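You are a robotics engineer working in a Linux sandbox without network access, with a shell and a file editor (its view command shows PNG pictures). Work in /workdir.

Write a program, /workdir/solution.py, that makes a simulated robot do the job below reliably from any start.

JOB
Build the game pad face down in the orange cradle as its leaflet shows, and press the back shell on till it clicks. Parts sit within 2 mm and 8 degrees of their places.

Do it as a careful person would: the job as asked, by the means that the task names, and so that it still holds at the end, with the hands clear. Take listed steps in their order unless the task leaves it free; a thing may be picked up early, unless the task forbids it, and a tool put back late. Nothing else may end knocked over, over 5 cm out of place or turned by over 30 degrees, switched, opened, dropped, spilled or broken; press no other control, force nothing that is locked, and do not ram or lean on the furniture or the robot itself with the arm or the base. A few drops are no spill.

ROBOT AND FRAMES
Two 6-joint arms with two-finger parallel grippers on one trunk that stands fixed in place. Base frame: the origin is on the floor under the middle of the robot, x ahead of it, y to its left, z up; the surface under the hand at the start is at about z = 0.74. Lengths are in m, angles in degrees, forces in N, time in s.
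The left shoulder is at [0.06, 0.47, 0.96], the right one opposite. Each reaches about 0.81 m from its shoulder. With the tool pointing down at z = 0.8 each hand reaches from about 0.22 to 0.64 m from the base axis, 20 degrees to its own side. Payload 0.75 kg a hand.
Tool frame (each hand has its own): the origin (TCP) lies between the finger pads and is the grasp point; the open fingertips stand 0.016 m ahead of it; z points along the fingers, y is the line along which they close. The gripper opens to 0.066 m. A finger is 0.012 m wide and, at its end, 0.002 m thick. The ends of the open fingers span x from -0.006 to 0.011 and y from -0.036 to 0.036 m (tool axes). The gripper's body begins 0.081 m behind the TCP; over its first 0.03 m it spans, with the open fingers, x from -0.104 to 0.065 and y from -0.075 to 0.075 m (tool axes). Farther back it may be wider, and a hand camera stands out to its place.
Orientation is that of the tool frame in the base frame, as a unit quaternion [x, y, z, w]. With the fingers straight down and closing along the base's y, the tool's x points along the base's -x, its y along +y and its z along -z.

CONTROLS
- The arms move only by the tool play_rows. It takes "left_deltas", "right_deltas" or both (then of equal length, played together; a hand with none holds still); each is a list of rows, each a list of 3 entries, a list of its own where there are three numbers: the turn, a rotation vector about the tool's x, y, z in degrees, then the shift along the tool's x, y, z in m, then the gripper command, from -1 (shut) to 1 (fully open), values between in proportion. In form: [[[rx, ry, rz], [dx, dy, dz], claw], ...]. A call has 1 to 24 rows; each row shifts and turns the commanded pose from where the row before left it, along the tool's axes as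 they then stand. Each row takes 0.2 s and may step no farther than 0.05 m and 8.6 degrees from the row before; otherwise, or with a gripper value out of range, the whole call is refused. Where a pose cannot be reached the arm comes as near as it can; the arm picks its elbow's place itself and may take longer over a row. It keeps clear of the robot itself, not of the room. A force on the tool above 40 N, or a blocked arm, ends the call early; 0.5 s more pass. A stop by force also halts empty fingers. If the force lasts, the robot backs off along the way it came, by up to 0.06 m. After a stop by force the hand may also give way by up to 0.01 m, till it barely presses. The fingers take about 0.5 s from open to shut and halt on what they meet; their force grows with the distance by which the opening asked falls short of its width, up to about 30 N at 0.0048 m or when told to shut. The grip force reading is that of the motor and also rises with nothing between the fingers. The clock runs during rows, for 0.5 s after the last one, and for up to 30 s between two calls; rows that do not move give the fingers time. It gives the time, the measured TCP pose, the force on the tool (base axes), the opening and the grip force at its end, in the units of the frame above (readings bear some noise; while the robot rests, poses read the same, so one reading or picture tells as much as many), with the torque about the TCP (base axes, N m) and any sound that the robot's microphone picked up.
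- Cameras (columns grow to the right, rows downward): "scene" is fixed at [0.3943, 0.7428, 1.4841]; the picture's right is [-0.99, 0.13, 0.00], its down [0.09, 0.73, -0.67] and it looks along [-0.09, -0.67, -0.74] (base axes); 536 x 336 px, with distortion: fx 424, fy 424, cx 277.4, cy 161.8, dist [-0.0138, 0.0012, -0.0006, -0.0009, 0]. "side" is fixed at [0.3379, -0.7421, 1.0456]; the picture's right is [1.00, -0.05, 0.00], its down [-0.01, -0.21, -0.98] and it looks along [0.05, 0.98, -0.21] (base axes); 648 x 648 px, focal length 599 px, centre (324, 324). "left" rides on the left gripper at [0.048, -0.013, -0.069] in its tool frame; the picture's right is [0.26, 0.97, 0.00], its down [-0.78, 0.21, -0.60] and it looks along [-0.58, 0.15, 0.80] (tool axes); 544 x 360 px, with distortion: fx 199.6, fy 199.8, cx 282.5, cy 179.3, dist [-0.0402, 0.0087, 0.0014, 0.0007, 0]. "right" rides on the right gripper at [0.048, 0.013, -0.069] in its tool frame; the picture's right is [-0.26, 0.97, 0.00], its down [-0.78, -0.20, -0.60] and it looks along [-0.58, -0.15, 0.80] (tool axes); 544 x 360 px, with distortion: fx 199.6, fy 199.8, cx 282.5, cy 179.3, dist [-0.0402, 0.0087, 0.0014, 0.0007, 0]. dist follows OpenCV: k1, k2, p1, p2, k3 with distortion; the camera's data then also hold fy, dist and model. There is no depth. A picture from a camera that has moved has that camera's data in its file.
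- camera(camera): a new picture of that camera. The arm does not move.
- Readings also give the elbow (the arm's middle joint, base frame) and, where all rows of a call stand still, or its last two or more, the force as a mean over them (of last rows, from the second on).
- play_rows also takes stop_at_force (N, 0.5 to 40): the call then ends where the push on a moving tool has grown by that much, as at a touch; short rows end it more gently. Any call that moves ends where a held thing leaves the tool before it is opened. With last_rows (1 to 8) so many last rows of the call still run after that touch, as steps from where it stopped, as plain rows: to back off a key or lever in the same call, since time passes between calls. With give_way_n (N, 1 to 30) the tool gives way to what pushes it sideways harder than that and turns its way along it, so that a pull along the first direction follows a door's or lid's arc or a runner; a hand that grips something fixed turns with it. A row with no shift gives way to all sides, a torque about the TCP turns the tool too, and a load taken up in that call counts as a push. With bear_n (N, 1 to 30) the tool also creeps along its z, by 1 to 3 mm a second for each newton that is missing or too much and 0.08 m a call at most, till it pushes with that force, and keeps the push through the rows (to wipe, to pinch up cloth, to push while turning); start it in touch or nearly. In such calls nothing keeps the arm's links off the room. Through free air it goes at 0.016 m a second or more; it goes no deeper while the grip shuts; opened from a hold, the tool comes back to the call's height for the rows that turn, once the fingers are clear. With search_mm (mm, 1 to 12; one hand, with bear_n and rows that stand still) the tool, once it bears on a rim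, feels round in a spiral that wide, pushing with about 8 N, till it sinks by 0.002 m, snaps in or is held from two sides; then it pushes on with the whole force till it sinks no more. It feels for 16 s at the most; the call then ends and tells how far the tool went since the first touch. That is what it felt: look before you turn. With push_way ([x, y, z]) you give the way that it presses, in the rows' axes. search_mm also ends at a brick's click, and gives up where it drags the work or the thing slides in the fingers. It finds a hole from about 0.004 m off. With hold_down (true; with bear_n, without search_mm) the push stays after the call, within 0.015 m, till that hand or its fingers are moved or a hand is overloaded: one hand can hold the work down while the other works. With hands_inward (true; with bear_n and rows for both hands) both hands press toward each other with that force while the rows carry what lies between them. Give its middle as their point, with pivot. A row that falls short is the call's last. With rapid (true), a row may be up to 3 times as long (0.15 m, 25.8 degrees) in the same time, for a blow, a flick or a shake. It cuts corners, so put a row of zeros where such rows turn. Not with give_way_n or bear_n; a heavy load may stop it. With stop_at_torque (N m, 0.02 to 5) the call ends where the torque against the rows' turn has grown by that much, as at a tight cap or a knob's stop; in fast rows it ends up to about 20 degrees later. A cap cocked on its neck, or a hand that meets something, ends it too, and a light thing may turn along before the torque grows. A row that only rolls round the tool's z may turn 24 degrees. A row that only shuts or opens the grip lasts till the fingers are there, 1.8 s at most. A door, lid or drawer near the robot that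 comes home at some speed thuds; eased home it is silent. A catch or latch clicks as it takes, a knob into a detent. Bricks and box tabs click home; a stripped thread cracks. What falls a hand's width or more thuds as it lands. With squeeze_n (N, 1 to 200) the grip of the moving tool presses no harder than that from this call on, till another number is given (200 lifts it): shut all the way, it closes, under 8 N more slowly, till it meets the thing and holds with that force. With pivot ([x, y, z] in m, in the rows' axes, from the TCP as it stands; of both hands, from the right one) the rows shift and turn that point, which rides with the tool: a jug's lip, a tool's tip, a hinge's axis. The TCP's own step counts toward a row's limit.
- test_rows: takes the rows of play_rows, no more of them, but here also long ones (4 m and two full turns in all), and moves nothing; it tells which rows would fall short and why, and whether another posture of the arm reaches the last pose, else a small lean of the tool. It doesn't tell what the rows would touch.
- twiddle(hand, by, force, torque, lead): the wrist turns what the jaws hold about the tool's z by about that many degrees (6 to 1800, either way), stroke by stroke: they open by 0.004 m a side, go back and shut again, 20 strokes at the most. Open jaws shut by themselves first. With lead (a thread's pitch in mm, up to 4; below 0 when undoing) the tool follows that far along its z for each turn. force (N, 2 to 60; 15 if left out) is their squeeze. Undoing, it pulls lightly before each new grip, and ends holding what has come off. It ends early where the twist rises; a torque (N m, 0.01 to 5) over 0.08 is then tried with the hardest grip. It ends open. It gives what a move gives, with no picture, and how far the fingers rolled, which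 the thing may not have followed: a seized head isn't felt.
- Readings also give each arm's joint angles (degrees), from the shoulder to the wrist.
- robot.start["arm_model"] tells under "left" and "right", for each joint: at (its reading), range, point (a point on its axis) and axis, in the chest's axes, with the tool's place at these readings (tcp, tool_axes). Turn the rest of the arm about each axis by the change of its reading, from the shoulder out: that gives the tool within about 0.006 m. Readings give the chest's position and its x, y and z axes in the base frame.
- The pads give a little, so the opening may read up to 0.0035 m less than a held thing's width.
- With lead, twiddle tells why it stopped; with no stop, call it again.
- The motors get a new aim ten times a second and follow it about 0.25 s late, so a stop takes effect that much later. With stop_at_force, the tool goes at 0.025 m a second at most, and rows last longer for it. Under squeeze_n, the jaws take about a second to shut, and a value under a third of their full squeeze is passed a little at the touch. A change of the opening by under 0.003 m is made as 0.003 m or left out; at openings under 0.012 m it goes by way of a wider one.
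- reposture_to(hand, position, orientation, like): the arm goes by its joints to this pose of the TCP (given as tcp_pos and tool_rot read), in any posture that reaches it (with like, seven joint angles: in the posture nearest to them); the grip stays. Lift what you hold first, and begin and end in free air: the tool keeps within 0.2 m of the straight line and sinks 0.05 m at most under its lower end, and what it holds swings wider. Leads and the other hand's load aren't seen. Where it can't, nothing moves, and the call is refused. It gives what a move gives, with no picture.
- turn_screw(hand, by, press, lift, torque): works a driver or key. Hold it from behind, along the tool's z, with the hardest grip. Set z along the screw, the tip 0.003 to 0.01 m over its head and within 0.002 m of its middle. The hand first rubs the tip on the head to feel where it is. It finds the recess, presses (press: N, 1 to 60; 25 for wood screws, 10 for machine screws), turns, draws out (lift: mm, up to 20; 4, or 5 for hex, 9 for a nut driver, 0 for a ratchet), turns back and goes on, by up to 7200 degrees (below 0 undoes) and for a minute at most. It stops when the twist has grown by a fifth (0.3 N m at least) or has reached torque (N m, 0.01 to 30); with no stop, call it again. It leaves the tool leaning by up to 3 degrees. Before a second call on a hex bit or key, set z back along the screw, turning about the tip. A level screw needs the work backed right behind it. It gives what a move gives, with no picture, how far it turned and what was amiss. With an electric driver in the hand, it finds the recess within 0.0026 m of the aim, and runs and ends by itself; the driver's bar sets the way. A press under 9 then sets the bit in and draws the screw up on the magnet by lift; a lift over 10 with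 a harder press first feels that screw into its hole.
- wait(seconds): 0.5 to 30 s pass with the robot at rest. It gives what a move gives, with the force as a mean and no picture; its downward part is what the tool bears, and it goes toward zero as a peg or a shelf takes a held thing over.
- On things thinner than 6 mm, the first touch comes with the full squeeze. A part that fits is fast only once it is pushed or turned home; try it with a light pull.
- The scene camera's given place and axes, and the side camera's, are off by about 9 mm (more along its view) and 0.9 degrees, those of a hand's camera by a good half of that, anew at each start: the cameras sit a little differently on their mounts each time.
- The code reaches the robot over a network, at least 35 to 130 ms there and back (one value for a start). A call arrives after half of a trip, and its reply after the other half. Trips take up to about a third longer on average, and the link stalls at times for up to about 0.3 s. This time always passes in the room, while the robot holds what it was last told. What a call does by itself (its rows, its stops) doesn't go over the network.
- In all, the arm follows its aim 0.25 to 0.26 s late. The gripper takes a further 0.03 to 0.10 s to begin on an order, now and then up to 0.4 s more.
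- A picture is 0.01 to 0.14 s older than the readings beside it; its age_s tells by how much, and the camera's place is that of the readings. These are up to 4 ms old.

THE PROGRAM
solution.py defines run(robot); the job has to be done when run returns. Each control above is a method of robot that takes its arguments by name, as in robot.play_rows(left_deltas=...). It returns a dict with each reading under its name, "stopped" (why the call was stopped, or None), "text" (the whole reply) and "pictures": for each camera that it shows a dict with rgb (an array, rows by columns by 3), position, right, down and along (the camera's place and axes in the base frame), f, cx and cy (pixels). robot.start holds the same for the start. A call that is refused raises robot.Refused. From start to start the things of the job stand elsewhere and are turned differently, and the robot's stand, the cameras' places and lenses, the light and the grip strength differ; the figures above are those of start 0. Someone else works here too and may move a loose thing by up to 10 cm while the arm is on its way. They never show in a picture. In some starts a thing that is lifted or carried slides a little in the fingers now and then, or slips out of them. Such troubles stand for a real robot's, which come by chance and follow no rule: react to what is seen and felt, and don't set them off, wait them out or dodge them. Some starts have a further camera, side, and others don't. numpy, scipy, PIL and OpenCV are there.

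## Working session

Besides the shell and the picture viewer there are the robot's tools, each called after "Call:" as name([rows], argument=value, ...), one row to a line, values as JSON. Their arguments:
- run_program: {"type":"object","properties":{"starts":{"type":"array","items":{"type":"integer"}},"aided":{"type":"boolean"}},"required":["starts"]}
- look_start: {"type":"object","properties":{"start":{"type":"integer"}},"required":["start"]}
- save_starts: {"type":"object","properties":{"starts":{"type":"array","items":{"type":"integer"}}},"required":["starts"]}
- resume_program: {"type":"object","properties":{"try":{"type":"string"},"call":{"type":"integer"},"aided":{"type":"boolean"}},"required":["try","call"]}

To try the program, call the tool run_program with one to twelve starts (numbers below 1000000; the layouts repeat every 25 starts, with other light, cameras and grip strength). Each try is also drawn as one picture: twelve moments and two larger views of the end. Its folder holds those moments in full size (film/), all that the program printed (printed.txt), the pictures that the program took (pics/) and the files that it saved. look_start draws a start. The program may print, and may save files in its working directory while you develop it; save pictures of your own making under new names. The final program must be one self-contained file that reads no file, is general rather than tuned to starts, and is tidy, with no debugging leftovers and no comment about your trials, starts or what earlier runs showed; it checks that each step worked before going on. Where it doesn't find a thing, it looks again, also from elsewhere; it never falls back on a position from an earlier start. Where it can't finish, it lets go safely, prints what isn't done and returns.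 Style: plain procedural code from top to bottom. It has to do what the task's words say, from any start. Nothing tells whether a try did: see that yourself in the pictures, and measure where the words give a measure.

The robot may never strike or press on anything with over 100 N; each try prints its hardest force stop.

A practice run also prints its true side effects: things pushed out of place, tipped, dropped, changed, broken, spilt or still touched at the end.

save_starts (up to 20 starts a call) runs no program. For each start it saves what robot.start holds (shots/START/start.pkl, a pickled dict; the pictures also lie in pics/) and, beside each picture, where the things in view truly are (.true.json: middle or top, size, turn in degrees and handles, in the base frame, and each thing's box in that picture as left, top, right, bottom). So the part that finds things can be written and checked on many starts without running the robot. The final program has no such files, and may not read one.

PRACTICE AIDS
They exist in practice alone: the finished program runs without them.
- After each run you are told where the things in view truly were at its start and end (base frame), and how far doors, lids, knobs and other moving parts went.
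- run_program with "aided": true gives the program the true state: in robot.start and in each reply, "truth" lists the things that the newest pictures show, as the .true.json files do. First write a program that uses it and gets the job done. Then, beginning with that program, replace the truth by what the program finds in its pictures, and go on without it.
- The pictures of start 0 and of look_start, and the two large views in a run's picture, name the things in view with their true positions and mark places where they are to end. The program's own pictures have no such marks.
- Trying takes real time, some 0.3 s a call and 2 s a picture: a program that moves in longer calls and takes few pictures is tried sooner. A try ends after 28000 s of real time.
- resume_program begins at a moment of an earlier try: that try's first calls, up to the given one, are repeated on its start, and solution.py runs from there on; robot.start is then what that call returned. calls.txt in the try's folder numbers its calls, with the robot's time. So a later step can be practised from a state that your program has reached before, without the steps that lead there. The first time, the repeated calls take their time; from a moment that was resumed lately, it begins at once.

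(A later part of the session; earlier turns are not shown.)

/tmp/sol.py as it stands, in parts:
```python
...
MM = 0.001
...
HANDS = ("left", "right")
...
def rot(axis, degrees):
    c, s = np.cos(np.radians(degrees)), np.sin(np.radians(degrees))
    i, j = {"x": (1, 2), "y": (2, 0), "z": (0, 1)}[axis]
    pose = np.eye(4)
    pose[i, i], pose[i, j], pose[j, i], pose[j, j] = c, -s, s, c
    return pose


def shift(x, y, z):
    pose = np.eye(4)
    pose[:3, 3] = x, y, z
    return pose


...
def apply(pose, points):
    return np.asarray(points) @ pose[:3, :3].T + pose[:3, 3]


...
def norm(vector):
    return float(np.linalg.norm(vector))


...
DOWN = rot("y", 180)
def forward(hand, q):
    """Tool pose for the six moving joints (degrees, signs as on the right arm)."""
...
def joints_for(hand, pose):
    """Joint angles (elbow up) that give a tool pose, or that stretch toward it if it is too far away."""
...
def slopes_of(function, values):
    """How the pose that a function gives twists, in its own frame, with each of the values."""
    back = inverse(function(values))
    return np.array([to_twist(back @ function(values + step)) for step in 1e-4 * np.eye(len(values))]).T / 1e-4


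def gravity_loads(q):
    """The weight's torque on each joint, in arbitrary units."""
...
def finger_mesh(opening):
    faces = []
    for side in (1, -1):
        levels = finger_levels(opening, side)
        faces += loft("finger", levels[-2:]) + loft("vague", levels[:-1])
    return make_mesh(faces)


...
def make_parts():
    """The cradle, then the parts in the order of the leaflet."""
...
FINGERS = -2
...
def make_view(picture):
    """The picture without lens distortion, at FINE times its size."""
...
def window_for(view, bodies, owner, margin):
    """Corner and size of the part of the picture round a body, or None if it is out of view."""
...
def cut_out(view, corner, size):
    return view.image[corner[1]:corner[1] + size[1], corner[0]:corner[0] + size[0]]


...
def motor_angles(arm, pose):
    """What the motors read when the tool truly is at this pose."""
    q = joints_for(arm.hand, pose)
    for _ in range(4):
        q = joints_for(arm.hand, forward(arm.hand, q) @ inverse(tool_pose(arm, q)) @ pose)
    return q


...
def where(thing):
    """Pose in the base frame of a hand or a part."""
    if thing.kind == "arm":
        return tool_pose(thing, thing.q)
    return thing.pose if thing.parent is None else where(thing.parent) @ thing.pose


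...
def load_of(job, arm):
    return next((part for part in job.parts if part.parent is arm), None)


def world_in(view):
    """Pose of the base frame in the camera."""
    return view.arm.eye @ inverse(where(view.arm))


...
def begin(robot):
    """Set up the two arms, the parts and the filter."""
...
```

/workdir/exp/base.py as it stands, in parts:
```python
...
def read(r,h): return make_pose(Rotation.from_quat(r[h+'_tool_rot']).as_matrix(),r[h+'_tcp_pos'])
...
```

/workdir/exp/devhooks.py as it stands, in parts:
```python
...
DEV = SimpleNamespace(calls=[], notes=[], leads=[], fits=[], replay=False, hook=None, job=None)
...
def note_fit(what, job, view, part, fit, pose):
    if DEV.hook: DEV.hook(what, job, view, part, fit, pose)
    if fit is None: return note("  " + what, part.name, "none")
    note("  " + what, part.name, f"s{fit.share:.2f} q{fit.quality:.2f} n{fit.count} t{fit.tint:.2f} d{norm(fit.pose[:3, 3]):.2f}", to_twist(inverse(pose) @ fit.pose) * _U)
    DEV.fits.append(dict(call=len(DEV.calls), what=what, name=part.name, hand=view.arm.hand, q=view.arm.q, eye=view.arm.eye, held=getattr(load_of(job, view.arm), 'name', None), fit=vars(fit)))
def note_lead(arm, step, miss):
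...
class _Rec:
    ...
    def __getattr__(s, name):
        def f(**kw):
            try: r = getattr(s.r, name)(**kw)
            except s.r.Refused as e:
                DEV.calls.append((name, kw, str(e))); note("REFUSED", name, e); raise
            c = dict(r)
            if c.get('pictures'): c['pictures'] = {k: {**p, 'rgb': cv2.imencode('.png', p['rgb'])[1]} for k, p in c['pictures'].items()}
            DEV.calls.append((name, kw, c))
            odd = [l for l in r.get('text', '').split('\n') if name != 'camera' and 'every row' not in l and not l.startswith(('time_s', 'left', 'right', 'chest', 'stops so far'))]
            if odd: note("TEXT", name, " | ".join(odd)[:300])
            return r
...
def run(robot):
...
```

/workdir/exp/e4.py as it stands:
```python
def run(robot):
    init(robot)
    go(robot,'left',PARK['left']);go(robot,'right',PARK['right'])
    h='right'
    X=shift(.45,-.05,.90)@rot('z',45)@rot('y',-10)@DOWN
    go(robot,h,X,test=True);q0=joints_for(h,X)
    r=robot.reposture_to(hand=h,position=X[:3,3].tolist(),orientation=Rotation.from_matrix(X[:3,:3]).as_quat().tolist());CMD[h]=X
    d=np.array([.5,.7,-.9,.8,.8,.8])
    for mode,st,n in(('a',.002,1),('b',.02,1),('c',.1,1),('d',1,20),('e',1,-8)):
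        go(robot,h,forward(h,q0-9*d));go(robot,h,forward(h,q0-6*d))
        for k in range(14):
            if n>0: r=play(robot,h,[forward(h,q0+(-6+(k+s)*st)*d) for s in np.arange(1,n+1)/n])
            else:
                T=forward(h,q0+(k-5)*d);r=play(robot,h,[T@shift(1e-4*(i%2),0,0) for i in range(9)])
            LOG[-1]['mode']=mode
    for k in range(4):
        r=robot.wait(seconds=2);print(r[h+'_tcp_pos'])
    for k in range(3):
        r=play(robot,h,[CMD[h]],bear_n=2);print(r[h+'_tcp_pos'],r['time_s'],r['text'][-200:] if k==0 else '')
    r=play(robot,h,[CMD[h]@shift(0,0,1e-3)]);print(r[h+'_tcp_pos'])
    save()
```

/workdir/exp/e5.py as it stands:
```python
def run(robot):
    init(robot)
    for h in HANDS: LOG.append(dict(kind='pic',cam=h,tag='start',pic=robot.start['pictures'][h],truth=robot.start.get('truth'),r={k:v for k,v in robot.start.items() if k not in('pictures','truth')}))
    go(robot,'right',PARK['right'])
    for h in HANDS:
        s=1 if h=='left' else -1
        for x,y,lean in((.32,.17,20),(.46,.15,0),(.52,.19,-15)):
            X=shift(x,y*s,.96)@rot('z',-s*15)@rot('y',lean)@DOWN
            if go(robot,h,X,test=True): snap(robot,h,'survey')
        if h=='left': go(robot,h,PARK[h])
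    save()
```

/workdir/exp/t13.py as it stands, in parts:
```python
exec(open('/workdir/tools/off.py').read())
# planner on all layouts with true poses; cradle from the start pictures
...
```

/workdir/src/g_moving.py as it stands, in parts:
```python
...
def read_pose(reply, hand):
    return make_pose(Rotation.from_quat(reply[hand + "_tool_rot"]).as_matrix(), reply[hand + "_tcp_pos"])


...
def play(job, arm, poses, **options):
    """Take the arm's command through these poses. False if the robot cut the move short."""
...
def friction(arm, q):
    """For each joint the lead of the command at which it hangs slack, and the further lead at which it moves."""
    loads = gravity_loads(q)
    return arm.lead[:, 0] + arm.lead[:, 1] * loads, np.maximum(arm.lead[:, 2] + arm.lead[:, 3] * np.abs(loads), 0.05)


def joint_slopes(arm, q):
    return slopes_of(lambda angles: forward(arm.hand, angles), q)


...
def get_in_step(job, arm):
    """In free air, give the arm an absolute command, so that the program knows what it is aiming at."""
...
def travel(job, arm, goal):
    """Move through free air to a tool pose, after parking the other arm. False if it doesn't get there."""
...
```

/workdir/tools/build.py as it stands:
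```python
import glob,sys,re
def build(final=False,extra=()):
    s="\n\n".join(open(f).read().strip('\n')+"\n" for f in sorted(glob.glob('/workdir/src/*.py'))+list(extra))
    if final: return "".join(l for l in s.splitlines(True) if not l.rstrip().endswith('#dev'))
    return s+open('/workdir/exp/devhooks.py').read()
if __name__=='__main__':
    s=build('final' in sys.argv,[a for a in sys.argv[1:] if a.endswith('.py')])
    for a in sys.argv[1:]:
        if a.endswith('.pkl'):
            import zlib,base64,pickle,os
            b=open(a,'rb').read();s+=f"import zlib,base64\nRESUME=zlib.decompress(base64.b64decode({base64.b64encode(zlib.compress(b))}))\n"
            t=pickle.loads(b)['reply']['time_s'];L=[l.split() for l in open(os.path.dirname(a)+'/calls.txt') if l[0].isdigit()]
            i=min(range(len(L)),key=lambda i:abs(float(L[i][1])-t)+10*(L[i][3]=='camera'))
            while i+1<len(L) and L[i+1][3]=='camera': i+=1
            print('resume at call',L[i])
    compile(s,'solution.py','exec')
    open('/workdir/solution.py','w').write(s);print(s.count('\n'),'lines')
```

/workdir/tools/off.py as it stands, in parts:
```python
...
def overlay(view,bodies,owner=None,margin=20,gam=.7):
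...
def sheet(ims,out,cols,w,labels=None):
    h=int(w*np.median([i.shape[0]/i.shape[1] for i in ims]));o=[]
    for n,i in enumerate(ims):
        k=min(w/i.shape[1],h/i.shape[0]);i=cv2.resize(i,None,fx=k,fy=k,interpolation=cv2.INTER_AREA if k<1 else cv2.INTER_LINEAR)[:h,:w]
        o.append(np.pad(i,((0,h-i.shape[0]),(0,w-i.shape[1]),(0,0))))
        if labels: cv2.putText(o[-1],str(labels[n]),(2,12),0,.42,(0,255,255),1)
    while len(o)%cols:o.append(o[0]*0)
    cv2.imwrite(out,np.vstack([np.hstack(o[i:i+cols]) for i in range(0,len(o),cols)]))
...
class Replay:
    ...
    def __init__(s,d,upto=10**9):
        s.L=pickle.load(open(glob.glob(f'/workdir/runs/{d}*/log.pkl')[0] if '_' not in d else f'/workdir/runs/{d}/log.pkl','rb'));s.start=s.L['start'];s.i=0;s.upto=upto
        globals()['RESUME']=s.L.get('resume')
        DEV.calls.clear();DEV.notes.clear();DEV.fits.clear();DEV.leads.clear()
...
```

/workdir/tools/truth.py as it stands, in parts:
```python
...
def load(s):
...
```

```bash
cd /workdir && export OMP_NUM_THREADS=1 OPENBLAS_NUM_THREADS=1 && python - <<'E'
s=open('exp/devhooks.py').read()
s=s.replace("held=getattr(load_of(job, view.arm), 'name', None), fit=vars(fit)))","held=getattr(load_of(job, view.arm), 'name', None), fit=vars(fit), prior=pose, opening=view.arm.opening, gains=view.arm.gains, world=world_in(view), others={p.name: where(p) for p in job.parts if p.pose is not None}))")
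open('exp/devhooks.py','w').write(s)
E
cat > tools/see.py <<'E'
# see.py RUN out cols width item... ; item = call[:name[:mode]]  mode: r raw, p prior, f fit (default), add m<N> for margin
exec(open('/workdir/tools/off.py').read())
d,out,cols,w=sys.argv[1],sys.argv[2],int(sys.argv[3]),int(sys.argv[4])
L=pickle.load(open(glob.glob(f'/workdir/runs/{d}*/log.pkl')[0] if '_' not in d else f'/workdir/runs/{d}/log.pkl','rb'))
P={p.name:p for p in make_parts()};ims=[];lab=[]
for it in sys.argv[5:]:
    a=it.split(':');c=int(a[0]);name=a[1].replace('_',' ') if len(a)>1 else '';mode=a[2] if len(a)>2 else 'f'
    while L['calls'][c-1][0]!='camera': c+=1
    pic=dict(next(iter(L['calls'][c-1][2]['pictures'].values())));pic['rgb']=cv2.imdecode(pic['rgb'],1);v=make_view(pic)
    F=[f for f in L['fits'] if f['call']==c and name and name in f['name']]
    gam=.5 if 'g' in mode else .7
    if not F: ims.append((255*(np.clip(v.image,0,255)/255)**gam).astype('u1')[:,:,::-1].copy());lab.append(str(c));continue
    f=max(F,key=lambda f:f['fit']['quality']) if 'p' not in mode else F[0]
    B=[(0,P[f['name']].mesh,f['prior'] if 'p' in mode else f['fit']['pose']),(FINGERS,finger_mesh(f['opening']),f['eye'])]+[(1,P[n].mesh,f['world']@T) for n,T in f['others'].items() if n!=f['name']]
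    m=int(mode.split('m')[1]) if 'm' in mode else 24
    if 'r' in mode:
        cc,s=window_for(v,B,0,m);ims.append(cv2.resize((255*(np.clip(cut_out(v,cc,s),0,255)/255)**gam).astype('u1')[:,:,::-1],None,fx=3,fy=3,interpolation=cv2.INTER_CUBIC))
    else: ims.append(overlay(v,B,0,m,gam))
    lab.append(f"{c} {f['name'][:12]} s{f['fit']['share']:.2f}")
sheet(ims,out,cols,w,lab)
E
cat > tools/relog.py <<'E'
exec(open('/workdir/tools/off.py').read())
R=Replay(sys.argv[1])
try: run(R)
except Stop as e: print(e)
R.L['fits']=DEV.fits;pickle.dump(R.L,open(glob.glob(f'/workdir/runs/{sys.argv[1]}*/log.pkl')[0],'wb'));print(len(DEV.fits),R.i)
E
time python tools/relog.py 012 && python tools/see.py 012 v/a.png 4 330 47:first:r 47:first 128:direction_key:rg 128:direction_key:g 132:direction_key:rg 139:direction_key:prg 139:direction_key:pg 215:front:rg 490:button_c:rm60 490:button_c:m60 123:second:rm40 123:second:m40
```

```text
Not done: button contact pad
362 506
real	0m58.427s
user	0m58.397s
sys	0m1.307s
```

View /workdir/v/a.png

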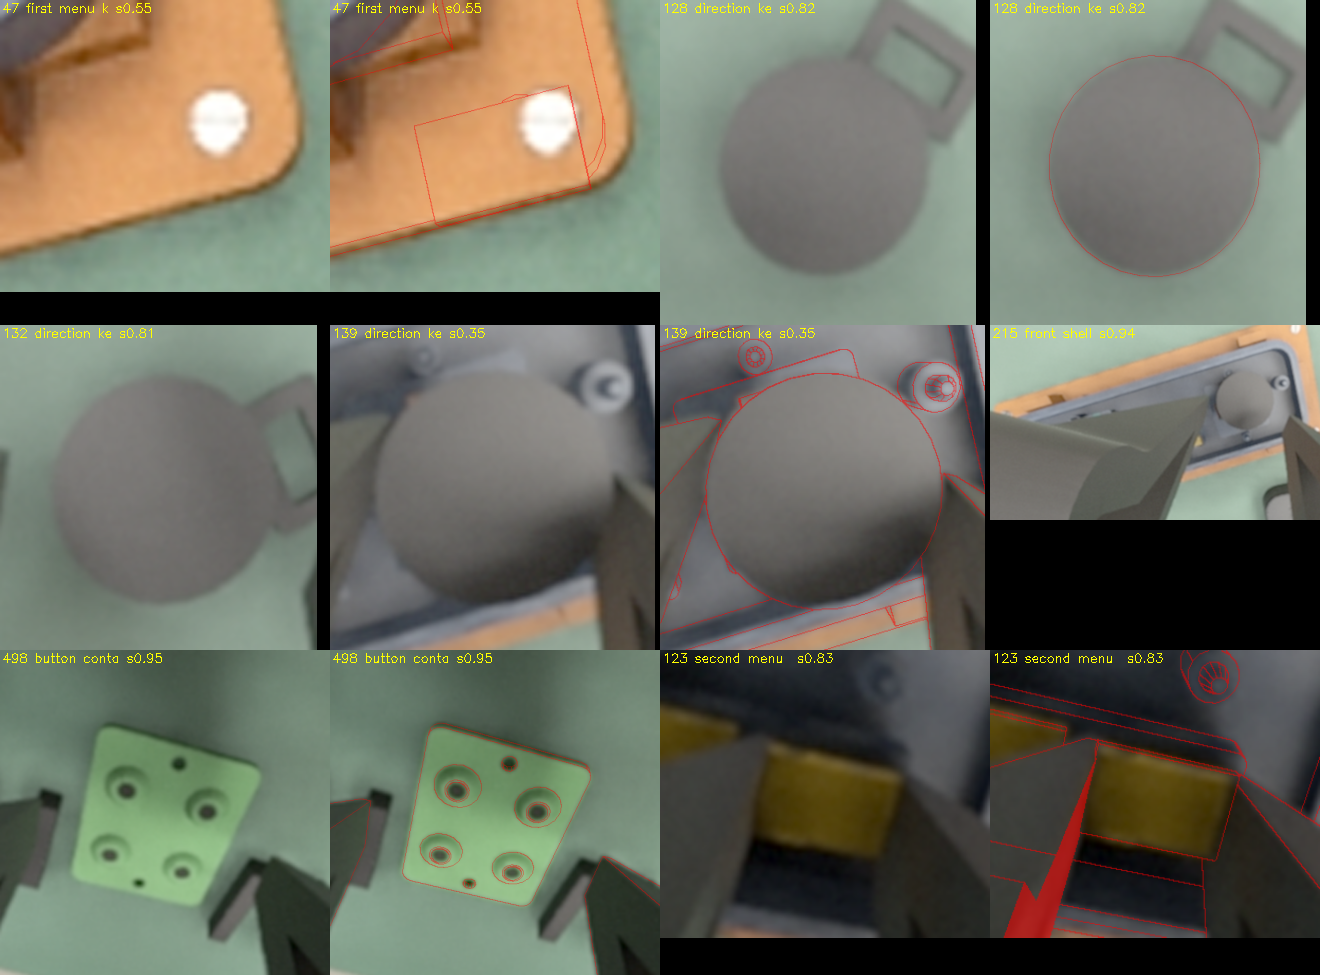

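```bash
cd /workdir && export OMP_NUM_THREADS=1 OPENBLAS_NUM_THREADS=1 && cat > exp/t14.py <<'E'
exec(open('/workdir/tools/off.py').read())
import matplotlib; matplotlib.use('Agg')
E
cat > exp/t14.py <<'E'
exec(open('/workdir/tools/off.py').read())
for d in sys.argv[1:]:
  L=pickle.load(open(f'runs/{d}/log.pkl','rb'))
  for H in HANDS:
    rows=[]
    for hand,q,qc,step,miss,c in L['leads']:
        if hand!=H: continue
        r=L['calls'][c-1][2];T=forward(hand,q);J=slopes_of(lambda a:forward(hand,a),q)*57.296
        w=np.r_[T[:3,:3].T@r[hand+'_moment'],T[:3,:3].T@r[hand+'_contact_force']]
        rows.append((J.T@w,qc-q,gravity_loads(q),step,miss))
    tau,lead,g,step,miss=map(np.array,zip(*rows));print(d,H,len(tau))
    for j in range(6):
        A=np.c_[tau[:,j],g[:,j],np.ones(len(g))];x=np.linalg.lstsq(A,lead[:,j],rcond=1e-6)[0]
        big=np.abs(step[:,j])>.4;s=np.sign(step[big,j]);B=np.c_[s,s*np.abs(g[big,j]),np.ones(big.sum()),g[big,j]];y=np.linalg.lstsq(B,tau[big,j],rcond=1e-6)[0]
        print(j,'lead=tau,g,1',x.round(3),'res',(A@x-lead[:,j]).std().round(3),'| tau=s,s|g|,1,g',y.round(3),'res',np.median(abs(B@y-tau[big,j])).round(3),'g',g[:,j].min().round(2),g[:,j].max().round(2),'miss',np.median(abs(miss[big,j])).round(2))
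E
python exp/t14.py 012_start10
```

```text
012_start10 left 237
0 lead=tau,g,1 [-0.32  0.   -0.04] res 0.264 | tau=s,s|g|,1,g [-0.2  0.  -0.   0. ] res 0.238 g 0.0 0.0 miss 0.08
1 lead=tau,g,1 [-0.24 -1.16  0.12] res 0.826 | tau=s,s|g|,1,g [-2.61  1.86 -1.03 -0.55] res 2.282 g 0.33 1.26 miss 0.2
2 lead=tau,g,1 [-0.28 -2.1   0.39] res 0.395 | tau=s,s|g|,1,g [-0.91 -1.56  1.69 -4.92] res 0.77 g 0.29 0.49 miss 0.26
3 lead=tau,g,1 [-0.88 -1.9  -0.02] res 0.229 | tau=s,s|g|,1,g [ 0.01 -5.08  0.1  -8.07] res 0.166 g -0.03 0.02 miss 0.2
4 lead=tau,g,1 [-0.12  6.12 -0.24] res 0.529 | tau=s,s|g|,1,g [ -0.13  34.42   0.64 -19.74] res 0.659 g -0.04 0.04 miss 0.26
5 lead=tau,g,1 [-3.18  0.    0.04] res 0.295 | tau=s,s|g|,1,g [-0.05  0.    0.01  0.  ] res 0.024 g 0.0 0.0 miss 0.17
012_start10 right 83
0 lead=tau,g,1 [-0.03  0.    0.05] res 0.271 | tau=s,s|g|,1,g [-0.05  0.   -0.05  0.  ] res 0.249 g 0.0 0.0 miss 0.1
1 lead=tau,g,1 [-0.03 -0.65 -0.31] res 0.814 | tau=s,s|g|,1,g [-0.52  0.53 -0.13  0.21] res 0.343 g 0.34 1.29 miss 0.14
2 lead=tau,g,1 [-0.35 -3.57  1.02] res 0.427 | tau=s,s|g|,1,g [ 0.13 -3.23 -0.2   0.85] res 0.337 g 0.41 0.52 miss 0.29
3 lead=tau,g,1 [ 0.17 -6.16 -0.07] res 0.212 | tau=s,s|g|,1,g [ 0.04 -0.07  0.04  2.23] res 0.058 g -0.04 0.04 miss 0.16
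4 lead=tau,g,1 [ 0.05 -0.25  0.01] res 0.355 | tau=s,s|g|,1,g [-0.11 14.89  0.36 -2.68] res 0.659 g -0.02 0.05 miss 0.25
5 lead=tau,g,1 [-5.9   0.    0.06] res 0.292 | tau=s,s|g|,1,g [-0.04  0.    0.    0.  ] res 0.019 g 0.0 0.0 miss 0.19
```

```bash
cd /workdir && export OMP_NUM_THREADS=1 OPENBLAS_NUM_THREADS=1 && cat > exp/t15.py <<'E'
exec(open('/workdir/tools/off.py').read())
L=pickle.load(open(f'runs/{sys.argv[1]}/log.pkl','rb'));o=[]
for hand,q,qc,step,miss,c in L['leads']:
    if not int(sys.argv[2])<=c<=int(sys.argv[3]): continue
    T=forward(hand,q);J=rot('z',-q[0])[:3,:3]@T[:3,:3]@slopes_of(lambda a:forward(hand,a),q)[3:]*1e3
    q0=joints_for(hand,read_pose(L['calls'][c-2][2],hand)) if hand+'_tcp_pos' in L['calls'][c-2][2] else joints_for(hand,read_pose(L['calls'][c-3][2],hand))
    n=len(L['calls'][c-1][1][hand+'_deltas'])
    trav=norm(q-q0-step)>3
    e=-miss if trav else q-q0-step
    print(c,hand[0],'T' if trav else 'n',n,''.join('0+-'[int(s)] for s in np.sign(step)),(J@step).round(1),'err',(J@e).round(1))
E
python exp/t15.py 012_start10 215 334 | awk '{printf "%s%s", $0, (NR%2?"   |   ":"\n")}' | tr -s ' '
```

```text
217 l T 8 +---+- [-3.6 6.1 3.4] err [ 0.2 -0.6 2.6] | 218 r T 15 ++---+ [15.3 3.6 -7. ] err [-0.9 0. -0.7]
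220 r n 5 -+--++ [ 6.1 -13. -22.1] err [ 0.6 -0.2 0.5] | 222 r n 3 -+---- [ 2.2 -7.5 -12.2] err [-0.2 -0.5 -0.6]
223 r n 1 ++--+- [0.2 0.5 0.7] err [-0.3 -1.1 -0.8] | 224 r n 1 0--++- [0.4 1. 0.8] err [ 1.9 -0.3 1.6]
225 r n 1 0-+0-0 [-1.8 0.3 -1.6] err [ 2.3 -0.3 2. ] | 226 r n 2 0-+0-0 [-2.4 0.3 -2. ] err [ 1.4 -0.3 1.1]
227 r n 1 0-+0-+ [-1.4 0.3 -1.1] err [ 0.5 -0.1 -0.1] | 229 r T 15 -++--+ [ -0.3 -0.2 -16. ] err [-4.4 -1.7 -6.2]
231 r n 4 -+---+ [ 5. -4.6 -15. ] err [ 1.3 0.5 -0.8] | 233 r n 2 0+-0++ [-0.4 -0.5 -1.2] err [2.4 0.2 0.6]
234 r n 1 0-+0++ [-2.4 -0.2 -0.5] err [ 0.2 -0.3 -1.4] | 235 r n 1 0-+0-+ [-0.3 0.3 1.4] err [ 1.7 -0.6 0.3]
236 r n 1 0-+0-+ [-2.2 0.6 -0.4] err [1.4 0.2 0.9] | 237 r n 1 0+-++- [-1.2 -0.1 -0.8] err [ 0.7 0.4 -0.6]
238 r n 1 0+-0++ [-0.7 -0.3 0.6] err [ 0.9 -0.4 -0.2] | 239 r n 1 0-+0-- [-1.2 0.3 0.1] err [0.5 0.1 1.6]
244 r n 5 +-+++0 [-9.6 1.4 27. ] err [-0. -0.9 1.7] | 246 r T 20 ---++- [ -9.3 -11. 7.4] err [-2.5 1.3 -1.9]
247 l T 14 -+-+-- [12.7 -5.2 -8.7] err [-0.7 -0. -0.2] | 249 l n 5 -+-+-- [ 3.8 2.4 -28.7] err [ 0.6 -0.7 0.4]
251 l n 3 ++-+-0 [ 0.6 2.3 -10.7] err [0.7 1.2 0.6] | 252 l n 1 -+-0+0 [-0.7 -1.1 -0.7] err [ 0.2 0.4 -0.2]
254 l T 8 -+---+ [ 2.6 -2.6 -13.3] err [ 1.8 -3.3 -0.1] | 256 l n 4 +++--0 [ -2.6 3.3 -20.7] err [-0.4 -0.9 -1.2]
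258 l n 1 -+-++- [ 1.3 0.5 -0.6] err [-0.3 0.5 0.7] | 259 l n 1 +-+--+ [ 0.3 -0.5 -0.7] err [-0.6 -0.1 1.1]
260 l n 1 0+-0++ [ 0.9 0.1 -1. ] err [-0.8 0.2 -0.1] | 261 l n 2 0-+0-- [ 0.4 -0.1 0.1] err [ 0.3 -0. 1.5]
266 l n 5 --+-++ [-3.2 -1.5 29.6] err [-1.3 -0.3 0.3] | 268 l T 16 +-+-++ [-8.6 12.1 7.7] err [-1.8 0.6 -1. ]
269 r T 16 ++---+ [15.2 5.1 -6.4] err [ 1.9 0.7 -0.5] | 271 r n 4 -+-+++ [ 4.7 -9. -20.6] err [ 1.4 -0.1 0.5]
273 r n 3 -+---+ [ 3. -6.7 -12.3] err [ 1.3 -0.2 2.3] | 274 r n 1 0++0-+ [-1.4 0.2 -2.3] err [ 1. -0.5 1. ]
275 r n 1 -00+0- [-0.8 0.3 -1.1] err [-0.3 -0.7 -0.5] | 276 r n 1 +00-0+ [0.4 0.7 0.4] err [ 0.8 -1.4 1. ]
277 r n 1 +-+--+ [-1.1 1.6 -0.8] err [ 0.5 -1.7 0.2] | 278 r n 1 ++-0+0 [-0.5 1.7 -0.2] err [ 0.1 -0.1 0.7]
280 r T 13 -++--+ [ -0.1 -0.2 -15.8] err [-2.4 -3.7 0.8] | 282 r n 4 +++--+ [ 0.9 -0.4 -22.5] err [-1.1 -0.4 -2. ]
284 r n 1 0++0-- [ 1.7 0.4 -0.1] err [-1.2 0.2 -1.5] | 285 r n 1 0+-0+- [ 1. -0.2 1.5] err [-0.6 -0.1 -0.8]
286 r n 1 0-+0-0 [0.6 0.2 0.8] err [-0.3 -0.2 -0.3] | 287 r n 1 000+0+ [-0. 0.1 -0. ] err [0.1 0.1 0.5]
288 r n 1 00000- [0. 0. 0.] err [0.6 0.4 0.5] | 289 r n 2 -00+0- [-0.3 -1.1 -0.5] err [-0. 0.5 -1.4]
290 r n 1 0+-0++ [ 0.1 -0.5 1.2] err [-1.4 0.2 -1.9] | 291 r n 1 0+-0+- [ 1.4 -0.2 1.9] err [-1.3 -0.2 -1.8]
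292 r n 1 0-+0-+ [1. 0.2 1.8] err [-0.8 -0.1 -1.4] | 293 r n 2 +00-0+ [0.5 1.1 0.9] err [-0.3 0.4 0.5]
294 r n 1 0+-0+- [ 0.6 -0.6 0.1] err [-1.4 -0.8 -0.5] | 295 r n 2 -+-++- [1.8 0.7 0.7] err [-1.2 2. -1.7]
300 r n 5 +-+++0 [-9.3 1.7 27. ] err [-0.6 -0.5 -1.6] | 302 r T 10 --+++- [ -0.3 -16. 4. ] err [-0.9 1.2 -1.8]
304 r n 5 ++-+-+ [ 8.5 7.3 -21.8] err [ 0.5 -0.9 1. ] | 306 r n 3 ++-+-- [ 2.5 4.9 -12.2] err [-0.2 -1.6 1. ]
307 r n 1 +++0-0 [ 0.2 1.6 -1. ] err [0.9 0.3 0.7] | 308 r n 1 +00-0+ [-0.8 -0.1 -0.8] err [-0.8 0. 0.4]
309 r n 1 0+--00 [ 0.7 -0.2 -0.3] err [-0. 0.7 0.9] | 310 r n 1 +-+--0 [-0. -0.6 -0.9] err [ 0.3 -0.2 1.6]
311 r n 1 0+-0+- [-0.3 0.1 -1.6] err [-0. 0.9 1.4] | 313 r T 10 ++--++ [ 9.1 7.7 -5.6] err [-0.3 1.4 -1.8]
315 r n 4 -++--+ [ -0.4 -2.1 -19.4] err [-0. -0.6 0.7] | 317 r n 2 0++0-+ [ 0.7 0.1 -2.3] err [-0.2 -0.7 -0.7]
318 r n 2 ++--++ [0.7 1.1 0.8] err [-0.7 -0.8 -0.7] | 319 r n 1 -+-++- [0.7 0.8 0.7] err [-0.9 0.2 -1.2]
320 r n 1 0+-0+- [ 1.1 -0.1 1.3] err [-0.5 -0.6 -1.2] | 321 r n 2 0-+0-+ [-0.1 0.5 1.2] err [ 0.4 -0.7 0.1]
322 r n 1 ++-0+- [-0.1 0.9 -0. ] err [-1.5 -0. -0.7] | 323 r n 1 0+-++0 [ 1.5 -0. 0.7] err [-1.5 1.3 -0.9]
324 r n 1 -+-+-- [ 1.6 -1.5 0.9] err [0.8 1.2 0.3] | 325 r n 1 -+-++- [-0.8 -1.2 -0.3] err [ 1. -0.7 0.3]
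326 r n 2 0-+0-+ [-2. 0.4 -0.3] err [-0.1 -0.6 -0.6] | 327 r n 2 ++-++- [0.7 0.9 0.7] err [-1. -1.1 -0.3]
328 r n 1 ++-++0 [0.9 1.1 0.3] err [-0.2 -0.1 -1.1] | 333 r n 5 +-+++- [-7.6 1.3 28.1] err [-0.2 0.7 0.4]
```

```bash
cd /workdir && export OMP_NUM_THREADS=1 OPENBLAS_NUM_THREADS=1 && cat > exp/t16.py <<'E'
exec(open('/workdir/tools/off.py').read())
L=pickle.load(open(f'runs/{sys.argv[1]}/log.pkl','rb'));o=[]
for hand,q,qc,step,miss,c in L['leads']:
    if not int(sys.argv[2])<=c<=int(sys.argv[3]): continue
    k=c-2 if hand+'_tcp_pos' in L['calls'][c-2][2] else c-3
    q0=joints_for(hand,read_pose(L['calls'][k][2],hand));r=L['calls'][c-1][2]
    print(c,hand[0],'step',step[1:5].round(2),'did',(q-q0)[1:5].round(2),'lead',(qc-q)[1:5].round(2),'F',r[hand+'_contact_force'],r[hand+'_moment'])
print(gravity_loads(q),q)
print([ (c, np.round((np.array(L['calls'][c][2].get('right_tcp_pos',0))-L['calls'][c-1][2]['right_tcp_pos'])*1e3,1)) for c in range(215,245) if L['calls'][c][0]=='camera'])
E
python exp/t16.py 012_start10 280 295;python exp/t16.py 012_start10 220 227 | head -7
```

```text
280 r step [ 1.4   0.38 -0.36 -1.75] did [  1.24 -12.29  29.63 -11.46] lead [-0.19 -0.96 -0.07 -0.32] F [-2.5, -4.2, 0.9] [-0.09, -0.01, -0.03]
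282 r step [ 2.28  0.14 -0.86 -2.84] did [ 2.35  0.34 -1.16 -2.83] lead [-0.7  -0.15 -0.08 -0.51] F [0.7, 0.6, 2.4] [-0.07, 0.04, 0.0]
284 r step [ 0.07  0.14  0.   -0.86] did [-0.17  0.96 -0.06 -1.57] lead [-0.42 -0.78 -0.17  0.2 ] F [-0.4, 1.0, 0.7] [0.03, 0.05, -0.01]
285 r step [ 0.13 -0.56 -0.    0.42] did [ 0.17 -0.56  0.1   0.59] lead [-0.69 -0.95 -0.34 -0.3 ] F [-4.4, -7.3, 1.6] [0.05, 0.0, 0.0]
286 r step [-0.09  0.14 -0.   -0.32] did [-0.17  0.39 -0.27 -0.53] lead [-2.39 -0.23  0.05 -0.21] F [5.2, 8.2, -2.8] [-0.03, 0.03, 0.01]
287 r step [ 0.   -0.    0.06 -0.  ] did [-0.08  0.09  0.22 -0.08] lead [-1.48 -0.57 -0.28 -0.18] F [2.3, 4.0, 0.0] [-0.08, 0.03, 0.07]
288 r step [-0. -0. -0. -0.] did [ 0.01 -0.07  0.26 -0.1 ] lead [-1.58 -0.37 -0.49 -0.19] F [1.6, 2.7, -1.4] [0.0, -0.03, -0.04]
289 r step [-0.   -0.    1.92 -0.  ] did [ 0.    0.37  1.79 -0.6 ] lead [-1.57 -0.83  0.    0.33] F [2.2, 4.1, -1.5] [0.0, -0.02, -0.06]
290 r step [ 0.24 -0.95 -0.    1.27] did [ 0.08 -0.26  0.09  0.77] lead [-0.51 -1.64 -0.3   0.35] F [-4.4, -7.1, 0.6] [0.02, -0.01, -0.01]
291 r step [ 0.18 -0.76  0.    0.57] did [ 0.1  -0.25 -0.15  0.26] lead [-0.56 -1.54 -0.07  0.28] F [-4.8, -6.3, 1.5] [0.03, -0.03, -0.03]
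292 r step [-0.18  0.16  0.   -0.43] did [-0.24  0.56 -0.08 -0.75] lead [-2.38 -0.51 -0.12 -0.01] F [4.9, 6.1, -3.0] [0.02, 0.0, 0.02]
293 r step [ 0.   -0.   -2.69 -0.  ] did [-0.28  0.54 -2.5  -0.52] lead [-1.26 -1.15 -0.49  0.39] F [0.1, -0.8, 0.6] [-0.01, 0.04, 0.03]
294 r step [ 0.43 -1.07 -0.    1.1 ] did [ 0.04 -0.09 -0.67  0.41] lead [-0.23 -2.09  0.43  0.73] F [-3.5, -4.9, 1.3] [0.04, -0.02, 0.04]
295 r step [ 1.05 -2.71  2.31  2.55] did [ 0.93 -2.16  2.13  2.2 ] lead [-0.42 -1.75  0.05  0.5 ] F [-4.7, -7.4, 0.7] [0.06, -0.01, -0.01]
[ 0.    0.83  0.33  0.01 -0.01  0.  ] [-46.65  28.08 107.73 -14.6   50.09 132.36]
[(218, array([-523.1,  166.4, -798.2])), (220, array([-537.6,  170.7, -777.1])), (229, array([-469. ,  -76.9, -802.3])), (231, array([-476.3,  -79.9, -786.5])), (241, array([-475. ,  -77.6, -776.8])), (244, array([-466.7,  -73.3, -806. ]))]
220 r step [ 4.6  -4.45 -0.09  0.76] did [ 4.57 -4.5  -0.1   0.68] lead [-0.4  -1.01 -0.38  0.19] F [-5.9, -3.1, 0.7] [0.04, -0.03, 0.11]
222 r step [ 1.74 -0.86 -0.5  -1.29] did [ 1.7  -0.65 -0.48 -1.6 ] lead [-0.38 -1.26 -0.41  0.22] F [-5.2, -3.5, 1.7] [0.02, 0.0, -0.08]
223 r step [ 0.04 -0.19 -0.01  0.3 ] did [ 0.1  -0.09 -0.24  0.18] lead [-0.47 -1.19 -0.16  0.31] F [-4.3, -4.1, 1.4] [0.06, 0.02, 0.02]
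224 r step [-0.08 -0.15  0.53  0.09] did [ 0.   -0.7   0.75  0.31] lead [-2.14 -0.56 -0.33 -0.01] F [-0.7, -0.7, -1.7] [0.06, -0.06, 0.05]
225 r step [-0.09  0.49 -0.   -0.21] did [-0.03  0.01 -0.1  -0.11] lead [-2.11  0.24 -0.22 -0.08] F [4.5, 4.4, -1.5] [0.04, 0.0, -0.01]
226 r step [-0.1   0.59  0.   -0.21] did [ 0.03  0.13 -0.02  0.06] lead [-2.2   0.28 -0.29 -0.25] F [3.8, 3.9, -1.4] [-0.05, 0.04, 0.0]
227 r step [-0.13  0.46 -0.   -0.26] did [0.06 0.11 0.03 0.01] lead [-2.26  0.21 -0.34 -0.26] F [4.8, 4.2, -2.6] [-0.09, 0.03, 0.02]
```

```bash
cd /workdir && export OMP_NUM_THREADS=1 OPENBLAS_NUM_THREADS=1 && cat > exp/t16.py <<'E'
exec(open('/workdir/tools/off.py').read())
L=pickle.load(open(f'runs/{sys.argv[1]}/log.pkl','rb'));o=[]
def Q(r,h):
    a=np.array(r[h+'_joint angles'])[[0,1,3,4,5,6]]
    return a*([1]*6 if h=='right' else [-1,1,1,-1,1,-1])
for hand,q,qc,step,miss,c in L['leads']:
    r=L['calls'][c-1][2];o.append(Q(r,hand)-q)
    if not int(sys.argv[2])<=c<=int(sys.argv[3]): continue
    k=c-2 if hand+'_tcp_pos' in L['calls'][c-2][2] else c-3
    q0=Q(L['calls'][k][2],hand)
    print(c,hand[0],'step',step[1:5].round(2),'did',(Q(r,hand)-q0)[1:5].round(2),'lead',(qc-Q(r,hand))[1:5].round(2),'rep-ik',o[-1])
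print(np.mean(o,0),np.std(o,0));print(r['right_tool_rot'],r['right_tcp_pos'],r.keys())
print({k:v for k,v in L['calls'][4][2]['pictures']['right'].items() if k!='rgb'},L['calls'][4][2].keys())
E
python exp/t16.py 012_start10 282 295
```

```text
282 r step [ 2.28  0.14 -0.86 -2.84] did [ 2.2  0.7 -1.1 -3.2] lead [-0.66 -0.18 -0.19 -0.42] rep-ik [ 0.02 -0.04  0.03  0.12 -0.09 -0.1 ]
284 r step [ 0.07  0.14  0.   -0.86] did [ 0.   0.6 -0.1 -1.2] lead [-0.56 -0.44 -0.24 -0.09] rep-ik [ 0.02  0.13 -0.34  0.07  0.28 -0.06]
285 r step [ 0.13 -0.56 -0.    0.42] did [ 0.  -0.2 -0.1  0.3] lead [-0.65 -0.98 -0.21 -0.29] rep-ik [ 0.04 -0.04  0.03 -0.13 -0.01  0.18]
286 r step [-0.09  0.14 -0.   -0.32] did [-0.1  0.3 -0.1 -0.4] lead [-2.43 -0.18  0.01 -0.33] rep-ik [ 0.02  0.03 -0.06  0.04  0.12 -0.07]
287 r step [ 0.   -0.    0.06 -0.  ] did [ 0.   0.   0.2 -0.1] lead [-1.6  -0.43 -0.3  -0.28] rep-ik [ 0.04  0.12 -0.14  0.02  0.11  0.02]
288 r step [-0. -0. -0. -0.] did [ 0.   0.   0.1 -0.1] lead [-1.69 -0.3  -0.35 -0.29] rep-ik [ 0.05  0.11 -0.07 -0.14  0.11  0.  ]
289 r step [-0.   -0.    1.92 -0.  ] did [ 0.   0.2  1.9 -0.5] lead [-1.68 -0.6   0.04  0.12] rep-ik [ 0.03  0.11 -0.24 -0.04  0.21  0.01]
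290 r step [ 0.24 -0.95 -0.    1.27] did [0.  0.  0.2 0.6] lead [-0.53 -1.66 -0.37  0.32] rep-ik [-0.06  0.02  0.02  0.07  0.04 -0.11]
291 r step [ 0.18 -0.76  0.    0.57] did [ 0.1 -0.2 -0.2  0.1] lead [-0.59 -1.61 -0.09  0.41] rep-ik [-0.06  0.03  0.07  0.03 -0.13 -0.02]
292 r step [-0.18  0.16  0.   -0.43] did [-0.2  0.5 -0.1 -0.6] lead [-2.45 -0.52 -0.12 -0.04] rep-ik [-0.05  0.06  0.01  0.01  0.03 -0.08]
293 r step [ 0.   -0.   -2.69 -0.  ] did [-0.2  0.3 -2.4 -0.4] lead [-1.4  -0.92 -0.6   0.24] rep-ik [ 0.02  0.14 -0.23  0.11  0.14 -0.17]
294 r step [ 0.43 -1.07 -0.    1.1 ] did [ 0.   0.  -0.8  0.4] lead [-0.33 -1.95  0.45  0.59] rep-ik [ 0.    0.1  -0.14 -0.02  0.14 -0.06]
295 r step [ 1.05 -2.71  2.31  2.55] did [ 0.9 -2.1  2.3  2.1] lead [-0.48 -1.67 -0.1   0.46] rep-ik [-0.02  0.06 -0.08  0.15  0.04 -0.19]
[-0.    0.04 -0.04  0.02 -0.01  0.01] [0.04 0.05 0.1  0.08 0.11 0.1 ]
[-0.004, 1.0, 0.014, -0.013] [0.2951, -0.4137, 1.0006] dict_keys(['stopped', 'text', 'time_s', 'left_tcp_pos', 'left_tool_rot', 'left_contact_force', 'left_moment', 'left_gripper_width', 'left_gripper_force', 'left_joint angles', 'left_elbow', 'right_tcp_pos', 'right_tool_rot', 'right_contact_force', 'right_moment', 'right_gripper_width', 'right_gripper_force', 'right_joint angles', 'right_elbow', "left joints allow a turn about the tool's z of", 'chest position', 'chest axes', 'stops so far', 'truth', 'pictures'])
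{'position': array([ 0.3 , -0.15,  1.08]), 'right': array([-0.,  1.,  0.]), 'down': array([0.93, 0.  , 0.37]), 'along': array([ 0.37,  0.  , -0.93]), 'f': 199.6, 'cx': 282.5, 'cy': 179.3, 'fy': 199.8, 'dist': array([-0.04,  0.01,  0.  ,  0.  ,  0.  ]), 'model': 'radial', 'age_s': 0.052} dict_keys(['stopped', 'text', 'taken', 'truth', 'pictures'])
```

```bash
cd /workdir && grep -ln bear exp/*.py; grep -n -B3 -A6 bear exp/e6.py exp/e5.py exp/e4.py | cut -c1-220 | head -60; for r in runs/00[7-9]* runs/010*; do grep -H -i "bear" $r/printed.txt | head -20| cut -c1-220; done
```

```text
exp/e4.py
exp/e4.py-16-    for k in range(4):
exp/e4.py-17-        r=robot.wait(seconds=2);print(r[h+'_tcp_pos'])
exp/e4.py-18-    for k in range(3):
exp/e4.py:19:        r=play(robot,h,[CMD[h]],bear_n=2);print(r[h+'_tcp_pos'],r['time_s'],r['text'][-200:] if k==0 else '')
exp/e4.py-20-    r=play(robot,h,[CMD[h]@shift(0,0,1e-3)]);print(r[h+'_tcp_pos'])
exp/e4.py-21-    save()
```

```bash
cd /workdir && cat exp/e4.py | cut -c1-200; tail -22 runs/008*/printed.txt | cut -c1-250; ls runs/012_start10; python - <<'E'
import pickle
L=pickle.load(open('/workdir/runs/012_start10/log.pkl','rb'))
print(L['calls'][30][2]['text']); print(L['calls'][138][2]['truth'])
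E
```

```text
def run(robot):
    init(robot)
    go(robot,'left',PARK['left']);go(robot,'right',PARK['right'])
    h='right'
    X=shift(.45,-.05,.90)@rot('z',45)@rot('y',-10)@DOWN
    go(robot,h,X,test=True);q0=joints_for(h,X)
    r=robot.reposture_to(hand=h,position=X[:3,3].tolist(),orientation=Rotation.from_matrix(X[:3,:3]).as_quat().tolist());CMD[h]=X
    d=np.array([.5,.7,-.9,.8,.8,.8])
    for mode,st,n in(('a',.002,1),('b',.02,1),('c',.1,1),('d',1,20),('e',1,-8)):
        go(robot,h,forward(h,q0-9*d));go(robot,h,forward(h,q0-6*d))
        for k in range(14):
            if n>0: r=play(robot,h,[forward(h,q0+(-6+(k+s)*st)*d) for s in np.arange(1,n+1)/n])
            else:
                T=forward(h,q0+(k-5)*d);r=play(robot,h,[T@shift(1e-4*(i%2),0,0) for i in range(9)])
            LOG[-1]['mode']=mode
    for k in range(4):
        r=robot.wait(seconds=2);print(r[h+'_tcp_pos'])
    for k in range(3):
        r=play(robot,h,[CMD[h]],bear_n=2);print(r[h+'_tcp_pos'],r['time_s'],r['text'][-200:] if k==0 else '')
    r=play(robot,h,[CMD[h]@shift(0,0,1e-3)]);print(r[h+'_tcp_pos'])
    save()
[0.3977, -0.0116, 0.8757]
[0.3977, -0.0116, 0.8757]
[0.3977, -0.0116, 0.8757]
[0.3977, -0.0116, 0.8757]
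[0.398, -0.0112, 0.8757] 161.7 _elbow: [0.221, -0.2667, 1.122]
right joints allow a turn about the tool's z of: [160.0, -180.0]
chest position: [0.0003, -0.0001, 0.96]
chest axes: [[1.0, 0.0, 0.0], [0.0, 1.0, 0.0], [0.0, 0.0, 1.0]]
[0.398, -0.0112, 0.8753] 162.6 
[0.3986, -0.0107, 0.8745] 163.4 
[0.3986, -0.0111, 0.8726]
calls.txt
ck_1.pkl
ck_10.pkl
ck_11.pkl
ck_2.pkl
ck_3.pkl
ck_4.pkl
ck_5.pkl
ck_6.pkl
ck_7.pkl
ck_8.pkl
ck_9.pkl
film
film.png
log.pkl
notes.txt
pics
printed.txt
solution.py
time_s: 49.2
left_tcp_pos: [0.4629, 0.0387, 0.7811]
left_tool_rot: [0.725, -0.678, 0.078, 0.092]
left_contact_force: [5.2, -5.0, -2.1]
left_moment: [0.05, 0.02, 0.01]
left_gripper_width: 0.057
left_gripper_force: 22.7
left_joint angles: [43.4, 54.5, 0.0, 57.2, 12.2, 59.6, 131.8]
left_elbow: [0.2621, 0.2779, 1.0858]
right_tcp_pos: [0.2974, -0.4177, 1.0036]
right_tool_rot: [-0.005, 1.0, 0.014, -0.015]
right_contact_force: [3.4, 0.4, 1.0]
right_moment: [0.0, -0.04, -0.03]
right_gripper_width: 0.0659
right_gripper_force: 0.0
right_joint angles: [10.9, -19.9, 0.0, 121.3, 1.9, 80.1, 10.0]
right_elbow: [0.0138, -0.4788, 1.2619]
left joints allow a turn about the tool's z of: [300.0, -40.0]
chest position: [0.0002, 0.0001, 0.96]
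chest axes: [[1.0, 0.0, 0.0], [0.0, 1.0, 0.0], [0.0, 0.0, 1.0]]
[{'name': 'front shell', 'centre': [0.463, 0.035, 0.763], 'size': [0.168, 0.058, 0.023], 'yaw': -90.0, 'tilt': 0, 'foot_top_z': [0.751, 0.774]}, {'name': 'direction key', 'centre': [0.463, -0.013, 0.79], 'size': [0.03, 0.03, 0.015], 'yaw': -32.0, 'tilt': 0, 'foot_top_z': [0.783, 0.798]}, {'name': 'pad button', 'centre': [0.547, -0.167, 0.747], 'size': [0.015, 0.015, 0.015], 'yaw': 11.0, 'tilt': 0, 'foot_top_z': [0.74, 0.755]}, {'name': 'pad button', 'centre': [0.473, 0.186, 0.747], 'size': [0.015, 0.015, 0.015], 'yaw': 175.0, 'tilt': 0, 'foot_top_z': [0.74, 0.755]}, {'name': 'pad button', 'centre': [0.538, -0.095, 0.747], 'size': [0.015, 0.015, 0.015], 'yaw': -76.0, 'tilt': 0, 'foot_top_z': [0.74, 0.755]}, {'name': 'pad button', 'centre': [0.499, -0.12, 0.747], 'size': [0.015, 0.015, 0.015], 'yaw': -124.0, 'tilt': 0, 'foot_top_z': [0.74, 0.755]}, {'name': 'menu key', 'centre': [0.452, 0.026, 0.755], 'size': [0.015, 0.01, 0.014], 'yaw': -89.0, 'tilt': 0, 'foot_top_z': [0.748, 0.762]}, {'name': 'menu key', 'centre': [0.451, 0.045, 0.755], 'size': [0.015, 0.01, 0.014], 'yaw': -90.0, 'tilt': 0, 'foot_top_z': [0.748, 0.762]}, {'name': 'direction contact pad', 'centre': [0.335, 0.258, 0.742], 'size': [0.038, 0.046, 0.004], 'yaw': -112.0, 'tilt': 0, 'foot_top_z': [0.74, 0.744]}, {'name': 'button contact pad', 'centre': [0.286, 0.165, 0.742], 'size': [0.038, 0.046, 0.004], 'yaw': -85.0, 'tilt': 0, 'foot_top_z': [0.74, 0.744]}, {'name': 'menu contact pad', 'centre': [0.255, 0.057, 0.747], 'size': [0.036, 0.026, 0.004], 'yaw': -93.0, 'tilt': 22, 'foot_top_z': [0.74, 0.754]}, {'name': 'pad circuit board', 'centre': [0.248, -0.063, 0.751], 'size': [0.153, 0.043, 0.011], 'yaw': -88.0, 'tilt': 13, 'foot_top_z': [0.74, 0.762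]}, {'name': 'back shell', 'centre': [0.358, -0.09, 0.748], 'size': [0.168, 0.058, 0.017], 'yaw': 84.0, 'tilt': 0, 'foot_top_z': [0.74, 0.757]}, {'name': 'memory module', 'centre': [0.36, -0.435, 0.757], 'size': [0.06, 0.006, 0.026], 'yaw': -90.0, 'tilt': 0, 'foot_top_z': [0.744, 0.77]}, {'name': 'program chip', 'centre': [0.47, -0.275, 0.749], 'size': [0.031, 0.016, 0.008], 'yaw': -90.0, 'tilt': 0, 'foot_top_z': [0.746, 0.753]}, {'name': 'memory module', 'centre': [0.415, -0.435, 0.757], 'size': [0.06, 0.006, 0.026], 'yaw': -90.0, 'tilt': 0, 'foot_top_z': [0.744, 0.77]}]
```

```bash
cd /workdir && export OMP_NUM_THREADS=1 OPENBLAS_NUM_THREADS=1 && cat > exp/e7.py <<'E'
def run(robot):
    job = begin(robot); DEV.job = job
    arm = job.arms[1]
    for yaw, lean, x, y in ((0, -15, .46, -.07), (90, -27, .47, .07)):
        goal = shift(x, y, .86) @ rot("z", yaw) @ rot("y", lean) @ DOWN
        travel(job, arm, shift(0, 0, .02) @ goal)
        q = motor_angles(arm, goal); J = joint_slopes(arm, q)
        down = np.linalg.solve(J, np.r_[0, 0, 0, -goal[2, :3]]) * MM
        s = np.sign(down + 1e-6); slack, band = friction(arm, q)
        print("q", q, "down", down * 10, "band", band)
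        def err():
            T = where(arm); return np.r_[(apply(T, (0, 0, .025)) - apply(goal, (0, 0, .025))) @ rot("z", q[0])[:3, :3] * 1e3]
        for mode, eps, shares in (("a", .25, (1,)), ("b", .35, (0, 0.5, 1, 1))):
            E = []
            for k in range(10):
                back, end = q + slack - 2 * down - s * (eps + band), q + slack + s * band
                play(job, arm, [forward(arm.hand, back + t * (end - back)) for t in (0,) + shares]); E.append(err())
            print(mode, "mean", np.mean(E, 0), "std", np.std(E, 0))
        for force, rows in ((3, 6), (5, 4), (8, 3), (3, 10)):
            play(job, arm, [forward(arm.hand, back + t * (end - back)) for t in (0,) + shares]); a = err(); t = job.reply["time_s"]
            play(job, arm, [arm.command] * rows, bear_n=force, push_way=(-goal[2, :3]).tolist()); b = err(); t = job.reply["time_s"] - t
            play(job, arm, [forward(arm.hand, back + t * (end - back)) for t in (0,) + shares]); c = err()
            print("bear", force, rows, "from", a, "moved", b - a, "again", c - a, "t", t)
            get_in_step(job, arm)
E
python tools/build.py exp/e7.py
```

```text
1572 lines
```

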